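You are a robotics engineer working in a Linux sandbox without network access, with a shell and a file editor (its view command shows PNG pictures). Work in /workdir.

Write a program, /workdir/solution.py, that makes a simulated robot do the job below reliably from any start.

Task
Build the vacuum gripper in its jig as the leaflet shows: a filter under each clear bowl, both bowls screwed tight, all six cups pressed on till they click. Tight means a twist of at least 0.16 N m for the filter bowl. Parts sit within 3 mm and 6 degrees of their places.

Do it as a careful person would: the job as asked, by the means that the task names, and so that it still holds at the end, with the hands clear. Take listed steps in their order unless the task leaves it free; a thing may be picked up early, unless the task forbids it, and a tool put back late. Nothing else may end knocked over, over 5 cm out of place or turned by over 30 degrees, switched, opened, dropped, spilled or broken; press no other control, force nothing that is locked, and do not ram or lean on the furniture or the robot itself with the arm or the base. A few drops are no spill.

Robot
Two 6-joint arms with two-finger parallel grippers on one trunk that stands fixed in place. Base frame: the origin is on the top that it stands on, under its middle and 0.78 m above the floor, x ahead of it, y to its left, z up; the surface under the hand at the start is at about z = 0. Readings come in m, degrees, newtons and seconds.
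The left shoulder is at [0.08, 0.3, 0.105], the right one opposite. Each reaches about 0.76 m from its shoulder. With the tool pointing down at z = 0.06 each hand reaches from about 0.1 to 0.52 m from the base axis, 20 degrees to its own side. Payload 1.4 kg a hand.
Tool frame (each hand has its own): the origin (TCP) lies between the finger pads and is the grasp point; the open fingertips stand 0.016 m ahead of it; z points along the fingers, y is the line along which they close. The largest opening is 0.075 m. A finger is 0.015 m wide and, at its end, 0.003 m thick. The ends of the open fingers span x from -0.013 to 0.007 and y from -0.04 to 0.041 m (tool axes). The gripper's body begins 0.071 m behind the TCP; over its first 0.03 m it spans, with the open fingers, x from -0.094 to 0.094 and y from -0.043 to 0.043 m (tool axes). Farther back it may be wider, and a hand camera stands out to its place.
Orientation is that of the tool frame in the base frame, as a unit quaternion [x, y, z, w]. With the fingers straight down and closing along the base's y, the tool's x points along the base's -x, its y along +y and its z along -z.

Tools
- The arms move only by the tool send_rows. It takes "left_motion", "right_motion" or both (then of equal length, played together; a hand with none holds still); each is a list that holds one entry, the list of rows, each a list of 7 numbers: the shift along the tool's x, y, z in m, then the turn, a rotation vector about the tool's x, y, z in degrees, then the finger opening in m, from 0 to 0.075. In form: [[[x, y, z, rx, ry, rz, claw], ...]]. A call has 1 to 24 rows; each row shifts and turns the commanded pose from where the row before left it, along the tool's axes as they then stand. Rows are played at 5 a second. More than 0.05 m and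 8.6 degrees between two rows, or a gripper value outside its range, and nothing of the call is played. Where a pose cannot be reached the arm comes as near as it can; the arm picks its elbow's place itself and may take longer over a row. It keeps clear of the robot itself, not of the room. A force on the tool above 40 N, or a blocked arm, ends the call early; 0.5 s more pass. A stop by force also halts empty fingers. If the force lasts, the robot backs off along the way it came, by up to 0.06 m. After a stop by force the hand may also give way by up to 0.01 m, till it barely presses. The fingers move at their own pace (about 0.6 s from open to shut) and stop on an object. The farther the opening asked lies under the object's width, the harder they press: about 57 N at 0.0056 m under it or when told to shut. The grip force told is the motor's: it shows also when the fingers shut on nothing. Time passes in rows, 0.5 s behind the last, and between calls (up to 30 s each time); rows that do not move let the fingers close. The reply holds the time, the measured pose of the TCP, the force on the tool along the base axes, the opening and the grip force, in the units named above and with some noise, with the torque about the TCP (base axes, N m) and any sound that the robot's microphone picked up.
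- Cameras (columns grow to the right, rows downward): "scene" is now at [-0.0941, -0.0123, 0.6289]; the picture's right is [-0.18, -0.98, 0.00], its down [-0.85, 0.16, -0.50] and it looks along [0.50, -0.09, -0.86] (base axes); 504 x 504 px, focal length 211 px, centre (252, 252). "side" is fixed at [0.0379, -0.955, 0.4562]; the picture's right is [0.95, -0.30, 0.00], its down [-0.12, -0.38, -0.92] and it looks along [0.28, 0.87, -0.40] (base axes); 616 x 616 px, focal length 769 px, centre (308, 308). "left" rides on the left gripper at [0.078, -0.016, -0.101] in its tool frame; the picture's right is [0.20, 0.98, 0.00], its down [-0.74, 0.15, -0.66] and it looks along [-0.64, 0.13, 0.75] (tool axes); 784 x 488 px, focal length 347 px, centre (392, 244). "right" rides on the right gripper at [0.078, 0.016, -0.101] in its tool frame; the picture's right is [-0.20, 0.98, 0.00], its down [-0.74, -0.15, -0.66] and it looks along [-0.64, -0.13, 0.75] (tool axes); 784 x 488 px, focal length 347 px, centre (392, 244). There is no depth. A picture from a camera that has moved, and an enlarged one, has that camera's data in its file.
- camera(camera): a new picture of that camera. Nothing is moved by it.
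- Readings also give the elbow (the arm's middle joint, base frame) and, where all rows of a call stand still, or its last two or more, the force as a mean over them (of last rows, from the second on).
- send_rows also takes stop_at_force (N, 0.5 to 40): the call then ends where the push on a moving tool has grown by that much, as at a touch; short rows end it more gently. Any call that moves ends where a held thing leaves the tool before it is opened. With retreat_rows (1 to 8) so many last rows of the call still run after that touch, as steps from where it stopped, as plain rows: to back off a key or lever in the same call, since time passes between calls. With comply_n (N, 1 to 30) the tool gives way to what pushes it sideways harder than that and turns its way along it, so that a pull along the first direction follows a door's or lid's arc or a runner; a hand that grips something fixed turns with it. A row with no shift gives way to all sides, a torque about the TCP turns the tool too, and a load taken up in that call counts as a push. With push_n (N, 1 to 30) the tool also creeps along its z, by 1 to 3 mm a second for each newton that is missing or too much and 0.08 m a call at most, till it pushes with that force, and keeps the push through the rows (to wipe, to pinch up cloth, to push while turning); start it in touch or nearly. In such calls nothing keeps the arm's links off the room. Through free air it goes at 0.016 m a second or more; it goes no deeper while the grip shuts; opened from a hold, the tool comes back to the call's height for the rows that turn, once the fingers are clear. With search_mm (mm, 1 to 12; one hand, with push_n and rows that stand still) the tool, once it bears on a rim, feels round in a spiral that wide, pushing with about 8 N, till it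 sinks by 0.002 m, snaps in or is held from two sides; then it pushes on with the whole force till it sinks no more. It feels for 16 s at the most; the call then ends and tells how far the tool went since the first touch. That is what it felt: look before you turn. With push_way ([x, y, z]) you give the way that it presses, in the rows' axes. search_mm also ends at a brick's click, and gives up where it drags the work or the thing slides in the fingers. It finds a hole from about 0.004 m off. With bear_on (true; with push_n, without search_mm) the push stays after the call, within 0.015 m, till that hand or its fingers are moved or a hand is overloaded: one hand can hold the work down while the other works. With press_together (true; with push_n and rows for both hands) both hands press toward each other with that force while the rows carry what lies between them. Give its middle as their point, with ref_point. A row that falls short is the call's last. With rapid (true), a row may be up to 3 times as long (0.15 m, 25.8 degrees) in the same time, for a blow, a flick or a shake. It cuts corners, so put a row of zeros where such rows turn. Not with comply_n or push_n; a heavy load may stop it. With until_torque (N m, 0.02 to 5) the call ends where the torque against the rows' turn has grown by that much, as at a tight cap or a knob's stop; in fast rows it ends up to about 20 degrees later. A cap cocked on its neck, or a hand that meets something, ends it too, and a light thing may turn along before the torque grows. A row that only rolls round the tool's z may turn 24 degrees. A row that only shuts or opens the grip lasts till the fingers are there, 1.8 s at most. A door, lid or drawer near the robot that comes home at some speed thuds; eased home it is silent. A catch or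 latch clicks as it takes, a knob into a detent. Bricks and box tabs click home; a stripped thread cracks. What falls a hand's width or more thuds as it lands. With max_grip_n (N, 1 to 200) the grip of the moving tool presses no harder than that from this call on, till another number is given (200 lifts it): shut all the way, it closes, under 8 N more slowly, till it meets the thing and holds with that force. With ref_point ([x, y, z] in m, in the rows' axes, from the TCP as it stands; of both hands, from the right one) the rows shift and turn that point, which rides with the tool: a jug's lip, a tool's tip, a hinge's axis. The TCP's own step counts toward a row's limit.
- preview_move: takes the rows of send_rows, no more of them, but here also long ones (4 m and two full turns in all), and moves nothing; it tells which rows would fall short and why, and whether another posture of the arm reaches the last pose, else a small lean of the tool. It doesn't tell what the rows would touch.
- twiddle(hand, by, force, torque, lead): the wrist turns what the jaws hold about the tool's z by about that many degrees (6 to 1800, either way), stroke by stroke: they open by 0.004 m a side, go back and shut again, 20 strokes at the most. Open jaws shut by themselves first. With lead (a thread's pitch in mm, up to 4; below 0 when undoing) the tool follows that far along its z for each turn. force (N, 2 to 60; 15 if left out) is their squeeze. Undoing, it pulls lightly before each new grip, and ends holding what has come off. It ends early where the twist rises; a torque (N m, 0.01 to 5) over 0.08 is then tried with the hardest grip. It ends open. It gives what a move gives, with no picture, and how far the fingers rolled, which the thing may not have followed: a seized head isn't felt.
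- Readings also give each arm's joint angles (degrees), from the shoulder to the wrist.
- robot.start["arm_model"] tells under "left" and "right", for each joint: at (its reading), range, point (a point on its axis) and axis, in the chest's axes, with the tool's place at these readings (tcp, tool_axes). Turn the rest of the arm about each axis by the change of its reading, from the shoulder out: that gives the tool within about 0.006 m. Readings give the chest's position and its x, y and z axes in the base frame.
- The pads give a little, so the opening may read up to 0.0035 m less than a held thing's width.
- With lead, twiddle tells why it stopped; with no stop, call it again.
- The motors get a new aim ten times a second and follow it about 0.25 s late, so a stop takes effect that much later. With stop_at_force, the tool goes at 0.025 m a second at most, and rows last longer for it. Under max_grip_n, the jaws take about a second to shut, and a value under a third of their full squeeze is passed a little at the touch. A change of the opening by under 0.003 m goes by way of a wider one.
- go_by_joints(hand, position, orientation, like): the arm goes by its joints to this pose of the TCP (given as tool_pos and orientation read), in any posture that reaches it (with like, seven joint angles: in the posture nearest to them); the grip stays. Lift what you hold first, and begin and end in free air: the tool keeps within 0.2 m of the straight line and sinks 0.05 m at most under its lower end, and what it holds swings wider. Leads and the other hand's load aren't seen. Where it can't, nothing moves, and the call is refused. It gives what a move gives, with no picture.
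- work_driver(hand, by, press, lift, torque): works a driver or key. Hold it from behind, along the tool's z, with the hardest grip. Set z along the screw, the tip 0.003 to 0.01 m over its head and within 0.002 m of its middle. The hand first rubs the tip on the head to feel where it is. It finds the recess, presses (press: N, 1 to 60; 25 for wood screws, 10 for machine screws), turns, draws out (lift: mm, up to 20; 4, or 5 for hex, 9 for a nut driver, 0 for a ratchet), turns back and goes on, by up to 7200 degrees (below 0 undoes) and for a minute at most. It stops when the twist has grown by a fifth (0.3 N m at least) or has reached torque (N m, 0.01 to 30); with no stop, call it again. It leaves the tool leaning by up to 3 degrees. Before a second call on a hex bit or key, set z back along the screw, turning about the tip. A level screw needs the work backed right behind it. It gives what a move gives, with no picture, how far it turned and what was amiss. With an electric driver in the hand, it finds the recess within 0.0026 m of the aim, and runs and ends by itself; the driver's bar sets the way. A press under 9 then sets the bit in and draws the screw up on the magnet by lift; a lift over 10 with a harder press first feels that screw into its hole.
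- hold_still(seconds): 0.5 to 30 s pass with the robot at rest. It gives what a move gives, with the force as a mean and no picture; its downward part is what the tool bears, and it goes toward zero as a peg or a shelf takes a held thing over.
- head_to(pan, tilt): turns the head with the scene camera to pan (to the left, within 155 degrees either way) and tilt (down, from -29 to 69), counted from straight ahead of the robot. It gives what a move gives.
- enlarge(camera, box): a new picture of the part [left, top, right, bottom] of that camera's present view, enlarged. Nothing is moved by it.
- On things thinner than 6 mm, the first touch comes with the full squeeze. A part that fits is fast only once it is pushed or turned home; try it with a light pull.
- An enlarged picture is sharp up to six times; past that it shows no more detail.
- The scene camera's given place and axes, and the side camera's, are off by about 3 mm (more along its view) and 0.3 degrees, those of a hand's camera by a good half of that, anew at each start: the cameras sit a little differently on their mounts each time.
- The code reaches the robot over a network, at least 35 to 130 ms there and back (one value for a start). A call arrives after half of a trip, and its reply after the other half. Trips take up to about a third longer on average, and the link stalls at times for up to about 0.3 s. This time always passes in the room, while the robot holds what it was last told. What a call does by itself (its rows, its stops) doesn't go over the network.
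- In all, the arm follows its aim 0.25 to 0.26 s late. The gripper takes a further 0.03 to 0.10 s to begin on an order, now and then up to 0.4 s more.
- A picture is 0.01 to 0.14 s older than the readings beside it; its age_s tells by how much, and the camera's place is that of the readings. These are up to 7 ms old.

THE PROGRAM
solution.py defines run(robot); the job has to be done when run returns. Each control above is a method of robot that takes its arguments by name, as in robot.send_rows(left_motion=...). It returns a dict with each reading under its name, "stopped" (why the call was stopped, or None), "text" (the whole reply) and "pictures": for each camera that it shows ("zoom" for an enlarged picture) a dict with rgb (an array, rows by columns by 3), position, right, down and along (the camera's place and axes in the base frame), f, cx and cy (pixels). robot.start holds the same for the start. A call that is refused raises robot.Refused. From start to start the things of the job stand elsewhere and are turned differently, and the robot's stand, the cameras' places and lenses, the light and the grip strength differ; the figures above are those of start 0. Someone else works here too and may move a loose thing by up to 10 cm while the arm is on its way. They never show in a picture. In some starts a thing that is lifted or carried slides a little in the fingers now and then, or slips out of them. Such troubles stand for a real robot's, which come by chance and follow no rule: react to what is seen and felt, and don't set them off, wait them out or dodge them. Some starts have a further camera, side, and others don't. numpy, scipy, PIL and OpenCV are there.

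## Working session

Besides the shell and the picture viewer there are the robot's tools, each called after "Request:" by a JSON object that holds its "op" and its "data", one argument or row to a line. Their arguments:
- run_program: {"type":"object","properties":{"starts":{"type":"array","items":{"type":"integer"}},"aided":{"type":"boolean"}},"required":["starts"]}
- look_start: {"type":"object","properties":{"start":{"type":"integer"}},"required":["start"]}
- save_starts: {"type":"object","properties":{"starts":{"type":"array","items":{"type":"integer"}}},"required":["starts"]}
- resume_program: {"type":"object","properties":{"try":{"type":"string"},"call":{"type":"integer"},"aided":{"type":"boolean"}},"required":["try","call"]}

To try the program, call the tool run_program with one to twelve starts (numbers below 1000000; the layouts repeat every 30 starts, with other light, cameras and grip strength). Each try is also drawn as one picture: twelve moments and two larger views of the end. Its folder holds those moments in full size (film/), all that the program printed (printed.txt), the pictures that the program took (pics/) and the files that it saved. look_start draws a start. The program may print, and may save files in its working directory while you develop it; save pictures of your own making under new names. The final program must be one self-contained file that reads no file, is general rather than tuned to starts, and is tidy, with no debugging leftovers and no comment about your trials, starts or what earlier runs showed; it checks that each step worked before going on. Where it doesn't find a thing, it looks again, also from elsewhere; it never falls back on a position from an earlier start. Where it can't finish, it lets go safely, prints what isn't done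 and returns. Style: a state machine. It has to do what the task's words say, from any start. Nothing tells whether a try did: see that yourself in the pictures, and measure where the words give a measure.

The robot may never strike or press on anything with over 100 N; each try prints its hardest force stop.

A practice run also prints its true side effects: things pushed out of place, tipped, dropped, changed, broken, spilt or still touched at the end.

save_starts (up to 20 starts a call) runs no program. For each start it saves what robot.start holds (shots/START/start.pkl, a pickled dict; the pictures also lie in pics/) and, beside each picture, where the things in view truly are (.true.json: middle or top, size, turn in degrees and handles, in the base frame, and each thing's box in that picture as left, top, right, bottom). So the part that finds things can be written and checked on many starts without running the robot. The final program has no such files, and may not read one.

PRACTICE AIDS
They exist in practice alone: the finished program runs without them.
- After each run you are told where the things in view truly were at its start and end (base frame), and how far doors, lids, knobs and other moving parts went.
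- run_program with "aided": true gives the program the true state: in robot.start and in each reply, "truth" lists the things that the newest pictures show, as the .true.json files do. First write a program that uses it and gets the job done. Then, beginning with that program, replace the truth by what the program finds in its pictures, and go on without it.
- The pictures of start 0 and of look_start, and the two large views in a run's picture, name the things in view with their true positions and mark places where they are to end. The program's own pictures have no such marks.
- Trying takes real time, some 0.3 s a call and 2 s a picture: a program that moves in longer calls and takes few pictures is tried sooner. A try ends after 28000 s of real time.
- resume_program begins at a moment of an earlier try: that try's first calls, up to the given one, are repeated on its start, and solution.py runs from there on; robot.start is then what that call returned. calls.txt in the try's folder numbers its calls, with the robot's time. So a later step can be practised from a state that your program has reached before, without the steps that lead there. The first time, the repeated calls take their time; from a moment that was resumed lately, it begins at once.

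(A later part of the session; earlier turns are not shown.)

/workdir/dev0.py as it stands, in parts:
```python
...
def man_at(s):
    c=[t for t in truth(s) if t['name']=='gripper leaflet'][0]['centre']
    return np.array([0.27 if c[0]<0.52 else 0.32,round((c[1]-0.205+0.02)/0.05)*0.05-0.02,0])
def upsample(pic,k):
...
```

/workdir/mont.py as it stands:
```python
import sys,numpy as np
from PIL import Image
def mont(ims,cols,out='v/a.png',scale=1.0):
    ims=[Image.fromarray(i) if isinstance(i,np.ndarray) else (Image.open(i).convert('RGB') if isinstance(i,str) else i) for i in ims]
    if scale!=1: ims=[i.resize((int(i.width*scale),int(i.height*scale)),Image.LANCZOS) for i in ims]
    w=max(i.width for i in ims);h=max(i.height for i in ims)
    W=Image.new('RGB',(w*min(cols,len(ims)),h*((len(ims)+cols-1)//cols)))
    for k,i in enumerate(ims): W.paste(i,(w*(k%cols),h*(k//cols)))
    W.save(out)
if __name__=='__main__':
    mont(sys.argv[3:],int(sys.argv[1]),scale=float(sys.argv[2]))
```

```bash
cd /workdir; cat runs/007*/log.txt | sed 's/np.int64//; s/array//; s/  */ /g' | cut -c1-170
```

```text
cal (([ 2.62, -1.8 , 0.3 , 0.21, 0.78, -0.66]), (317))
cal (([ 0.59, -1.38, -1.13, -0.37, -0.36, -0.04]), (214))
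cal (([ 1.43, 0.34, 0.81, 0.13, -0.24, 0.18]), (301))
cal (([ 0.02, -0.51, -0.96, -0.05, -0.05, 0.18]), (371))
seen F [ 2.38 -2.26 -0.21] [-0.3 0.4] 0.8663967611336032
pre 8 [ 0.14 1.05 -0.07] [-0.4 0.3] 0.8908450704225352 in tool [-2.92 1.27 -0.16]
grip 0.0165 51.3 [-0.92 -0.07 -0.12]
held [-3.11 -0.33 -0.07] [0.1 0.6] 0.7985865724381626
sight (([ 1.54, 0.23, -0.44, 0.16, -0.05, -0.22]), (407))
held [-2.91 -0.3 -0.38] [-0.4 -0.3] 0.7824561403508772
sight 9 (([ 0.41, -0.19, -0.18, -0.09, 0.01, 0.01]), (457)) [ 0.17 -0.32 64.83] tilt [0.1 0.2]
1 [-0.35 -0.1 64.51] tilt [0.2 0.1] [1.5 1.7 1.2]
 36.2 [-0.2 0.21 63.12] tilt [ 0.2 -0. ] F [1.63 1.16 0.97] lag [-1.03 -0.13 0.68] 0.0165
 37.4 [-0.28 -0.23 61.48] tilt [0.2 0. ] F [1.7 1.31 0.72] lag [-0.85 0.17 0.82] 0.0165
 38.5 [ 0.75 0.11 60.98] tilt [ 0. -0.1] F [1.45 0.69 0.75] lag [-1.64 -0.01 -0.17] 0.0165
 39.7 [ 0.05 -0.24 58.83] tilt [ 0.1 -0. ] F [2.1 1.15 0.91] lag [-1.41 0.24 0.47] 0.0165
 40.9 [ 0.15 -0.22 57.94] tilt [ 0. -0.1] F [1.64 1.08 0.7 ] lag [-1.52 0.38 -0.13] 0.0165
 42.0 [ 0.06 0.12 57.41] tilt [-0. -0.1] F [1.43 1.04 1.07] lag [-1.51 0.16 -1.1 ] 0.0165
 43.2 [-0.16 0.32 54.95] tilt [-0. -0.2] F [2.13 1.08 0.63] lag [-1.31 -0.11 -0.15] 0.0165
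 44.4 [-0.05 0.14 53.21] tilt [-0.1 -0.2] F [2.25 1.2 0.58] lag [-1.3 -0.13 0.1 ] 0.0165
 45.6 [ 0.05 0.01 52.04] tilt [-0.1 -0.2] F [1.87 1.53 0.58] lag [-1.36 -0.09 -0.23] 0.0165
 46.8 [ 0.02 -0.05 50.33] tilt [-0.2 -0.2] F [1.34 0.98 0.98] lag [-1.35 -0.05 -0.02] 0.0165
 48.0 [ 0.26 -0.09 49.95] tilt [-0.2 -0.3] F [0.96 0.58 0.78] lag [-1.59 0.03 -1.14] 0.0165
 49.1 [-0.01 -0.04 48.53] tilt [-0.2 -0.3] F [1.79 0.77 2.09] lag [-1.46 0.03 -1.21] 0.0165
 50.3 [-0.14 0.19 48.41] tilt [-0.2 -0.3] F [1.7 1.11 2.88] lag [-1.32 -0.17 -2.6 ] 0.0165
 51.5 [ 0.03 0.01 48.33] tilt [-0.2 -0.3] F [1.3 1.1 3.27] lag [-1.41 -0.12 -4.02] 0.0165
 52.7 [ 0.1 0.14 48.23] tilt [-0.4 -0.3] F [1.26 0.56 3.85] lag [-1.46 -0.23 -5.41] 0.0165
 53.9 [ 0.03 0.25 48.16] tilt [-0.4 -0.4] F [2.48 1.57 5.41] lag [-1.42 -0.4 -6.84] 0.0165
 55.0 [ 0.15 0. 48.03] tilt [-0.6 -0.5] F [2.01 1.37 6.11] lag [-1.52 -0.29 -8.2 ] 0.0165
 56.2 [ 0.26 0.09 48.12] tilt [-0.9 -0.7] F [2.4 1.57 6.84] lag [-1.62 -0.3 -9.77] 0.0165
[-3.21 -0.45 23.64] [-3.19 -0.47 23.62]
seen S [ 5.24 -2.82 -0.33] [-0.7 0.5] 0.7535934291581109
pre 2 [-1.16 -0.44 1.82] [-1.2 1.1] 0.6968085106382979 in tool [-0.84 -0.34 -2.26]
grip 0.0226 50.9 [-1.25 0.45 1.16]
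held [-2.33 -0.41 -0.49] [2.8 0. ] 0.5150976909413855
sight (([ 0.07, -1.25, 0.08, -0.15, -0.02, -0.1 ]), (295))
held [-2.72 -0.51 0.07] [-1.7 -1.6] 0.5760869565217391
sight 4 (([-0.76, 1.77, -0.31, 0.08, -0.16, 0.3 ]), (301)) [-0.81 1.71 85.43] tilt [ 0.2 -0.2]
6 [ 0.62 -0.1 84.8 ] tilt [-0.2 0.1] [-1.2 -0.7 -0.9]
 90.1 [ 0.64 0.19 84.61] tilt [-0.4 -0.1] F [2.56 2.77 1.36] lag [-0.12 -0.2 1.83] 0.0226
 91.2 [ 0.04 -0.06 83.29] tilt [-0.3 -0.1] F [1.67 1.77 0.89] lag [ 0.08 -0.07 1.64] 0.0226
 92.4 [ 0.42 0.2 81.93] tilt [-0.4 -0.1] F [1.77 1.94 1.4 ] lag [-0.28 -0.28 1.51] 0.0226
 93.6 [ 0.81 0.5 80.98] tilt [-0.6 -0.4] F [1.98 1.98 1.24] lag [-0.82 -0.6 0.97] 0.0226
 94.8 [ 0.69 0.59 78.8 ] tilt [-0.7 -0.4] F [1.92 2.7 1.13] lag [-1.14 -0.97 1.66] 0.0226
 96.0 [ 0.82 0.88 77.97] tilt [-0.8 -0.6] F [2.76 2.84 1.44] lag [-1.64 -1.54 0.99] 0.0226
 97.1 [ 0.96 1.23 76.17] tilt [-0.9 -0.8] F [2.37 2.58 1.45] lag [-2.22 -2.34 1.31] 0.0226
 98.3 [ 0.69 1.14 75.34] tilt [-1. -0.9] F [2.49 2.56 1.11] lag [-2.47 -2.95 0.65] 0.0226
 99.5 [ 0.73 0.98 73.08] tilt [-1. -1.] F [2.02 2.62 1.54] lag [-2.89 -3.47 1.41] 0.0226
 100.7 [ 0.96 0.78 73.08] tilt [-1.2 -1.1] F [2.47 2.87 2.4 ] lag [-3.49 -3.78 -0.08] 0.0226
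 101.8 [ 0.77 0.94 73.01] tilt [-1.4 -1.3] F [2.26 2.79 2.3 ] lag [-3.8 -4.33 -1.49] 0.0226
 103.0 [ 0.62 0.99 72.69] tilt [-1.7 -1.7] F [2.36 3.32 2.82] lag [-3.96 -4.79 -2.64] 0.0226
 !! 104.2 None ['heard: snap']
 104.2 [ 0.87 1.41 71.96] tilt [-1.8 -1.8] F [2.84 3.47 4.21] lag [-4.55 -5.77 -3.4 ] 0.0226
 105.4 [ 1.03 1.62 71.86] tilt [-2.1 -2.1] F [3.51 3.78 5.21] lag [-5.12 -6.7 -4.79] 0.0226
 106.7 [ 1.27 1.65 71.9 ] tilt [-2.3 -2.3] F [3.22 3.44 5.63] lag [-5.88 -7.61 -6.3 ] 0.0226
 107.9 [ 1.41 1.47 71.82] tilt [-2.6 -2.7] F [3.29 4.19 5.95] lag [-6.64 -8.26 -7.68] 0.0226
 109.1 [ 1.49 1.67 71.73] tilt [-3. -3.] F [3.17 4.04 7.08] lag [-7.42 -9.17 -9.06] 0.0226
 110.2 [ 1.51 1.95 71.78] tilt [-3.2 -3.2] F [2.52 3.51 7.41] lag [ -8.25 -10.36 -10.59] 0.0226
 111.4 [ 1.85 1.85 71.72] tilt [-3.7 -3.7] F [3.06 3.81 8.52] lag [ -9.3 -11.23 -11.97] 0.0226
 112.6 [ 1.95 1.77 71.64] tilt [-4. -4.] F [2.99 3.78 8.88] lag [-10.39 -12.15 -13.36] 0.0226
 113.8 [ 2.12 2.02 71.63] tilt [-4.3 -4.4] F [2.72 3.52 9.9 ] lag [-11.58 -13.3 -14.81] 0.0226
 114.9 [ 2.2 2.12 71.54] tilt [-4.7 -4.8] F [ 3.19 4.37 10.89] lag [-12.75 -14.41 -16.16] 0.0226
 116.1 [ 2.15 2.26 71.58] tilt [-5.1 -5.2] F [ 3.11 4.08 11.76] lag [-13.87 -15.66 -17.65] 0.0226
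 117.3 [ 2.15 2.42 71.54] tilt [-5.4 -5.5] F [ 2.51 3.44 11.53] lag [-15.05 -17.07 -19.07] 0.0226
[-0.68 -0.76 28.39] [-3.01 -0.87 28.07]
seen L [ 4.69 -4.53 0.91] [-0.2 0.8] 0.7081260364842454
pre 6 [-0.22 1.36 -0.46] [1.4 0.1] 0.6694915254237288 in tool [-3.63 1.41 0.18]
grip 0.0335 51.1 [-1.85 0.88 -0.04]
held [-3.74 -0.33 0.24] [ 2. -0.6] 0.6398305084745762
```

```bash
cd /workdir
sed -i 's/0.27 if c\[0\]<0.52 else 0.32/0.265 if c[0]<0.52 else 0.315/' dev0.py; ls runs/007*/d_*; python3 -c "
from mont import mont
import glob
f=sorted(glob.glob('runs/007*/d_*'))
mont([f[i] for i in (3,4,5,8,9,12)],2)"
```

```text
runs/007_start28/d_r001_partF.png
runs/007_start28/d_r002_partF.png
runs/007_start28/d_r003_heldF.png
runs/007_start28/d_r004_heldF.png
runs/007_start28/d_r005_seatedF.png
runs/007_start28/d_r006_partS.png
runs/007_start28/d_r007_partS.png
runs/007_start28/d_r008_heldS.png
runs/007_start28/d_r009_heldS.png
runs/007_start28/d_r010_seatedS.png
runs/007_start28/d_r011_partL.png
runs/007_start28/d_r012_partL.png
runs/007_start28/d_r013_heldL.png
```

View /workdir/v/a.png

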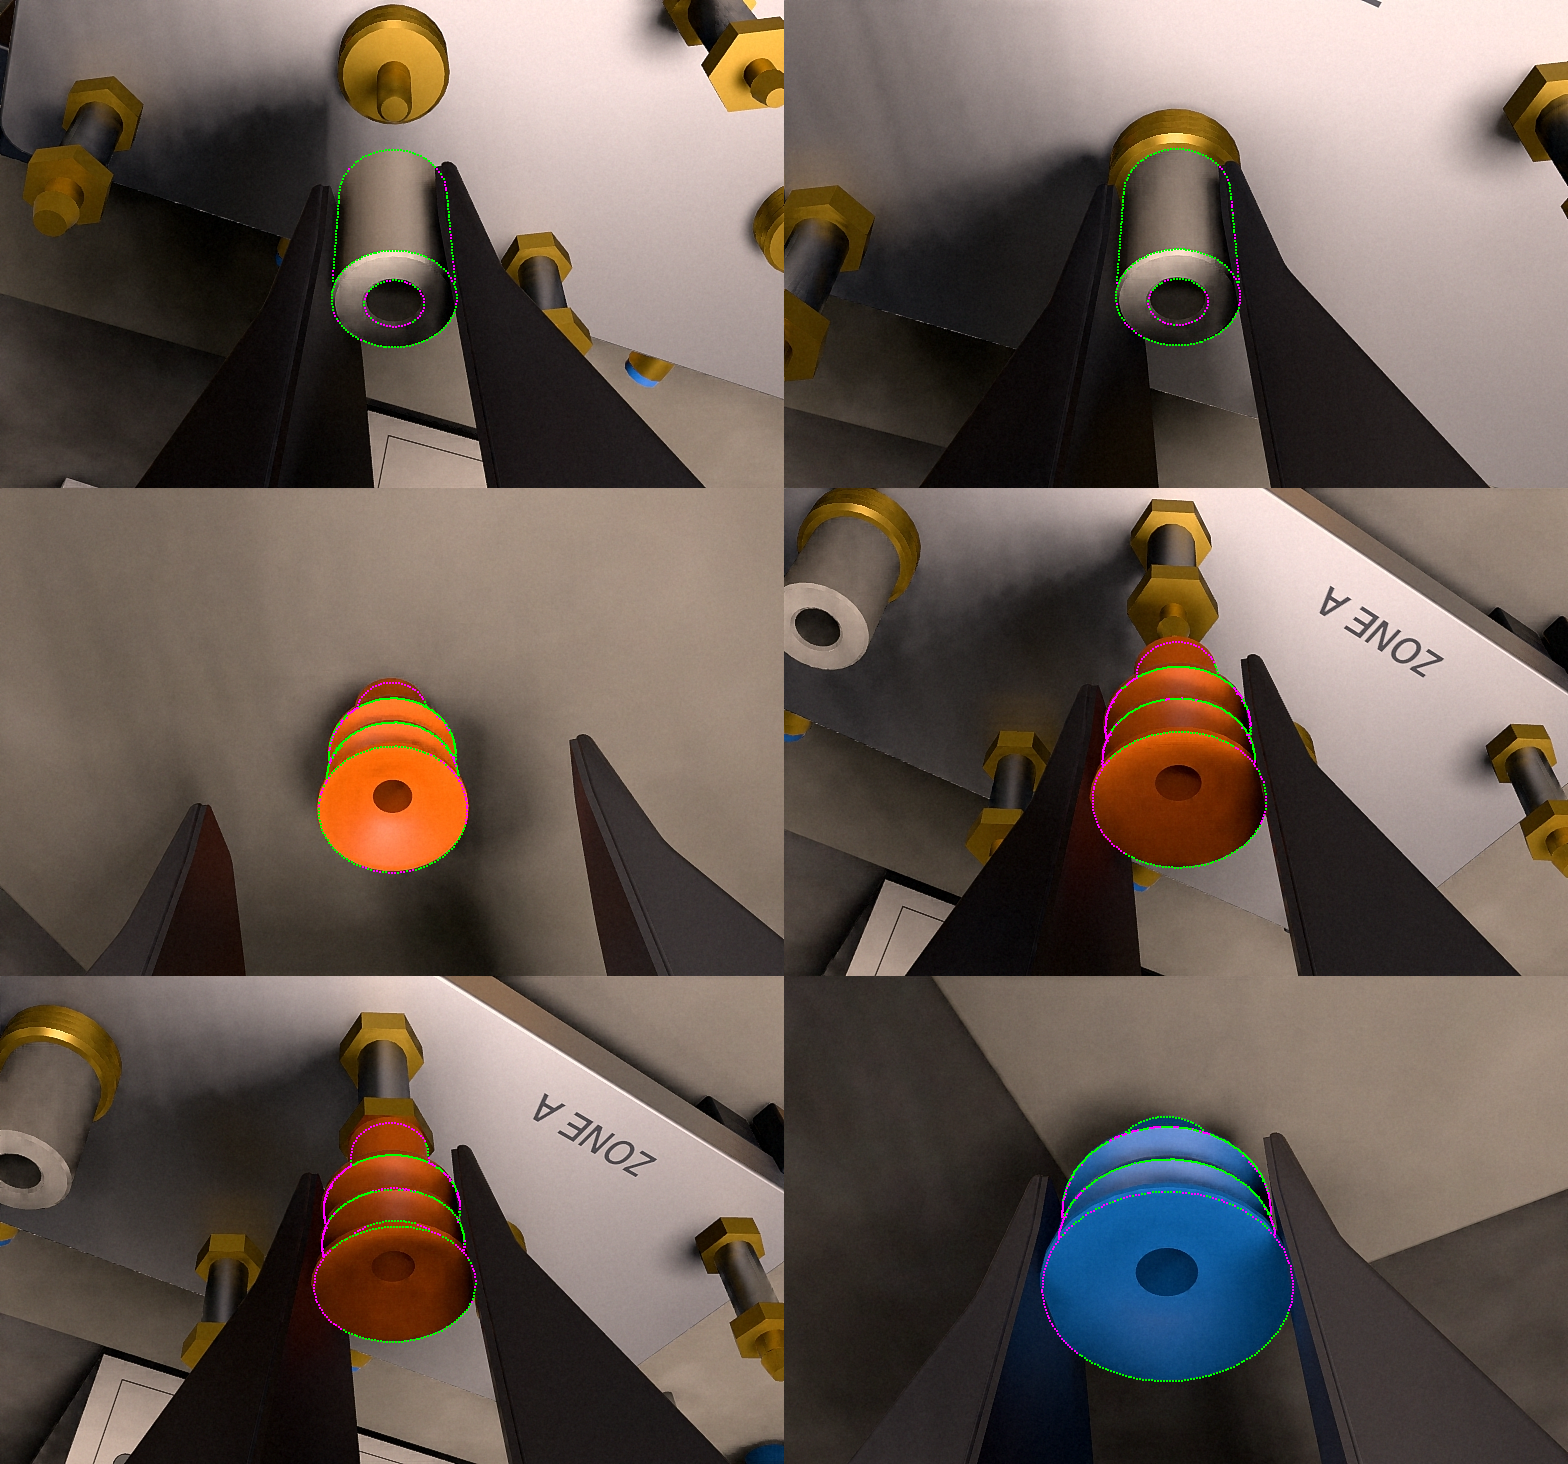

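```bash
cd /workdir; ls; wc -l src/*; cat src/a_base.py src/x_arm.py
```

```text
all.txt
cal9.pkl
dev0.py
dev1.py
mont.py
pics
runs
shots
solution.py
src
start0
t1.py
t2.py
t3.py
t4.py
t5.py
t6.py
t7.py
t8.py
t9.py
v
   63 src/a_base.py
   39 src/e1.py
   40 src/e2.py
   41 src/e3.py
   15 src/e4.py
   49 src/kin0.py
   36 src/mov0.py
  156 src/vis0.py
   81 src/x_arm.py
  155 src/x_dev.py
  675 total
import cv2
import numpy as np
from scipy.spatial.transform import Rotation

MM = 0.001
DEG = np.pi / 180
UP = np.array([0.0, 0.0, 1.0])


def turn(v):
    return cv2.Rodrigues(np.asarray(v, float))[0]


def turn_of(R):
    return Rotation.from_matrix(R).as_rotvec()


def frame(R=None, p=(0, 0, 0)):
    T = np.eye(4)
    if R is not None:
        T[:3, :3] = R
    T[:3, 3] = p
    return T


def inv(T):
    return frame(T[:3, :3].T, -T[:3, :3].T @ T[:3, 3])


def carry(T, points):
    return np.asarray(points) @ T[:3, :3].T + T[:3, 3]


def shifted(T, d):
    return frame(T[:3, :3], T[:3, 3] + d)


def gap(A, B):
    """The shift and the turn, in the outer axes, that bring frame A to frame B."""
    return np.r_[B[:3, 3] - A[:3, 3], turn_of(B[:3, :3] @ A[:3, :3].T)]


def norm(v):
    return float(np.linalg.norm(v))


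def unit(v):
    return np.asarray(v, float) / max(norm(v), 1e-12)


def cross(a, b):
    return a[..., [1, 2, 0]] * b[..., [2, 0, 1]] - a[..., [2, 0, 1]] * b[..., [1, 2, 0]]


def swing(a, b):
    """The smallest turn that takes direction a to direction b."""
    c = cross(a, b)
    return turn((unit(c) if norm(c) > 1e-9 else np.array([1.0, 0, 0])) * np.arctan2(norm(c), a @ b))


def attitude(yaw, pitch=0.0):
    """The tool pointing down with its camera looking towards yaw; pitch swings the fingers that way."""
    return turn(UP * yaw) @ turn([0, -pitch, 0]) @ np.diag([-1.0, 1.0, -1.0])


OPEN = 0.075
JOINTS = [0, 1, 3, 4, 5, 6]


class Linkage:
    """An arm's geometry, as it is read and as it truly is; the second is learnt from pictures."""

    def __init__(self, model, chest):
        self.home = np.array(model['at'])[JOINTS] * DEG
        self.limits = np.array(model['range'])[JOINTS] * DEG
        self.points = carry(chest, np.array(model['point'])[JOINTS])
        self.axes = np.array([unit(a) for a in np.array(model['axis'])[JOINTS] @ chest[:3, :3].T])
        self.tool = chest @ frame(Rotation.from_matrix(np.array(model['tool_axes']).T).as_matrix(), model['tcp'])
        self.flaws = np.zeros((7, 6))
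        self.doubt = np.zeros((42, 42))
        for j in range(7):
            self.doubt[6 * j:6 * j + 3, 6 * j:6 * j + 3] = np.eye(3) * ((6 if j == 0 else 2.5) * MM) ** 2
            self.doubt[6 * j + 3:6 * j + 6, 6 * j + 3:6 * j + 6] = np.eye(3) * (0.4 * DEG) ** 2 + (
                np.outer(self.axes[j], self.axes[j]) * (2.5 * DEG) ** 2 if j < 6 else 0)
        self._bend()

    def _bend(self):
        pivots = np.vstack([self.points, self.tool[:3, 3]])
        self.bends = [frame(turn(f[3:]), p - turn(f[3:]) @ p + f[:3]) for f, p in zip(self.flaws, pivots)]

    def links(self, q, true):
        T, links = np.eye(4), []
        for j in range(6):
            if true:
                T = T @ self.bends[j]
            links.append(T)
            R = turn(self.axes[j] * (q[j] - self.home[j]))
            T = T @ frame(R, self.points[j] - R @ self.points[j])
        links.append(T @ self.bends[6] if true else T)
        return np.array(links)

    def pose(self, q, true=True):
        return self.links(q, true)[6] @ self.tool

    def jacobian(self, q, true=True):
        links = self.links(q, true)
        T = links[6] @ self.tool
        axes = np.einsum('jab,jb->ja', links[:6, :3, :3], self.axes)
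        points = np.einsum('jab,jb->ja', links[:6, :3, :3], self.points) + links[:6, :3, 3]
        return T, np.vstack([cross(axes, T[:3, 3] - points).T, axes.T])

    def solve(self, goal, q=None, true=True, spare=1.5 * DEG):
        """Joint angles that reach the goal with some travel to spare, or None."""
        q = self.home if q is None else q
        weight = np.array([1, 1, 1, 0.2, 0.2, 0.2])
        last = np.inf
        for step in range(40):
            T, J = self.jacobian(q, true)
            miss = gap(T, goal) * weight
            if norm(miss) < 2e-5:
                return q
            if step > 5 and norm(miss) > 0.98 * last:
                break
            last, J = norm(miss), J * weight[:, None]
            dq = J.T @ np.linalg.solve(J @ J.T + 1e-5 * np.eye(6), miss)
            q = np.clip(q + dq * min(1, 0.5 / np.abs(dq).max()), self.limits[:, 0] + spare, self.limits[:, 1] - spare)
        return None

    def learn(self, q, seen, noise):
        """Kalman step from a measured tool pose; noise is its 6 x 6 covariance."""
        before = self.flaws.ravel().copy()
        pivots = np.vstack([self.points, self.tool[:3, 3]])
        for _ in range(3):
            links = self.links(q, True)
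            T = links[6] @ self.tool
            H = np.zeros((6, 42))
            for j, link in enumerate(links):
                R = link[:3, :3]
                H[:3, 6 * j:6 * j + 3] = H[3:, 6 * j + 3:6 * j + 6] = R
                H[:3, 6 * j + 3:6 * j + 6] = cross(R.T, T[:3, 3] - carry(link, pivots[j])).T
            gain = self.doubt @ H.T @ np.linalg.inv(H @ self.doubt @ H.T + noise)
            self.flaws = (before + gain @ (gap(T, seen) + H @ (self.flaws.ravel() - before))).reshape(7, 6)
            self._bend()
        self.doubt = self.doubt - gain @ H @ self.doubt
```

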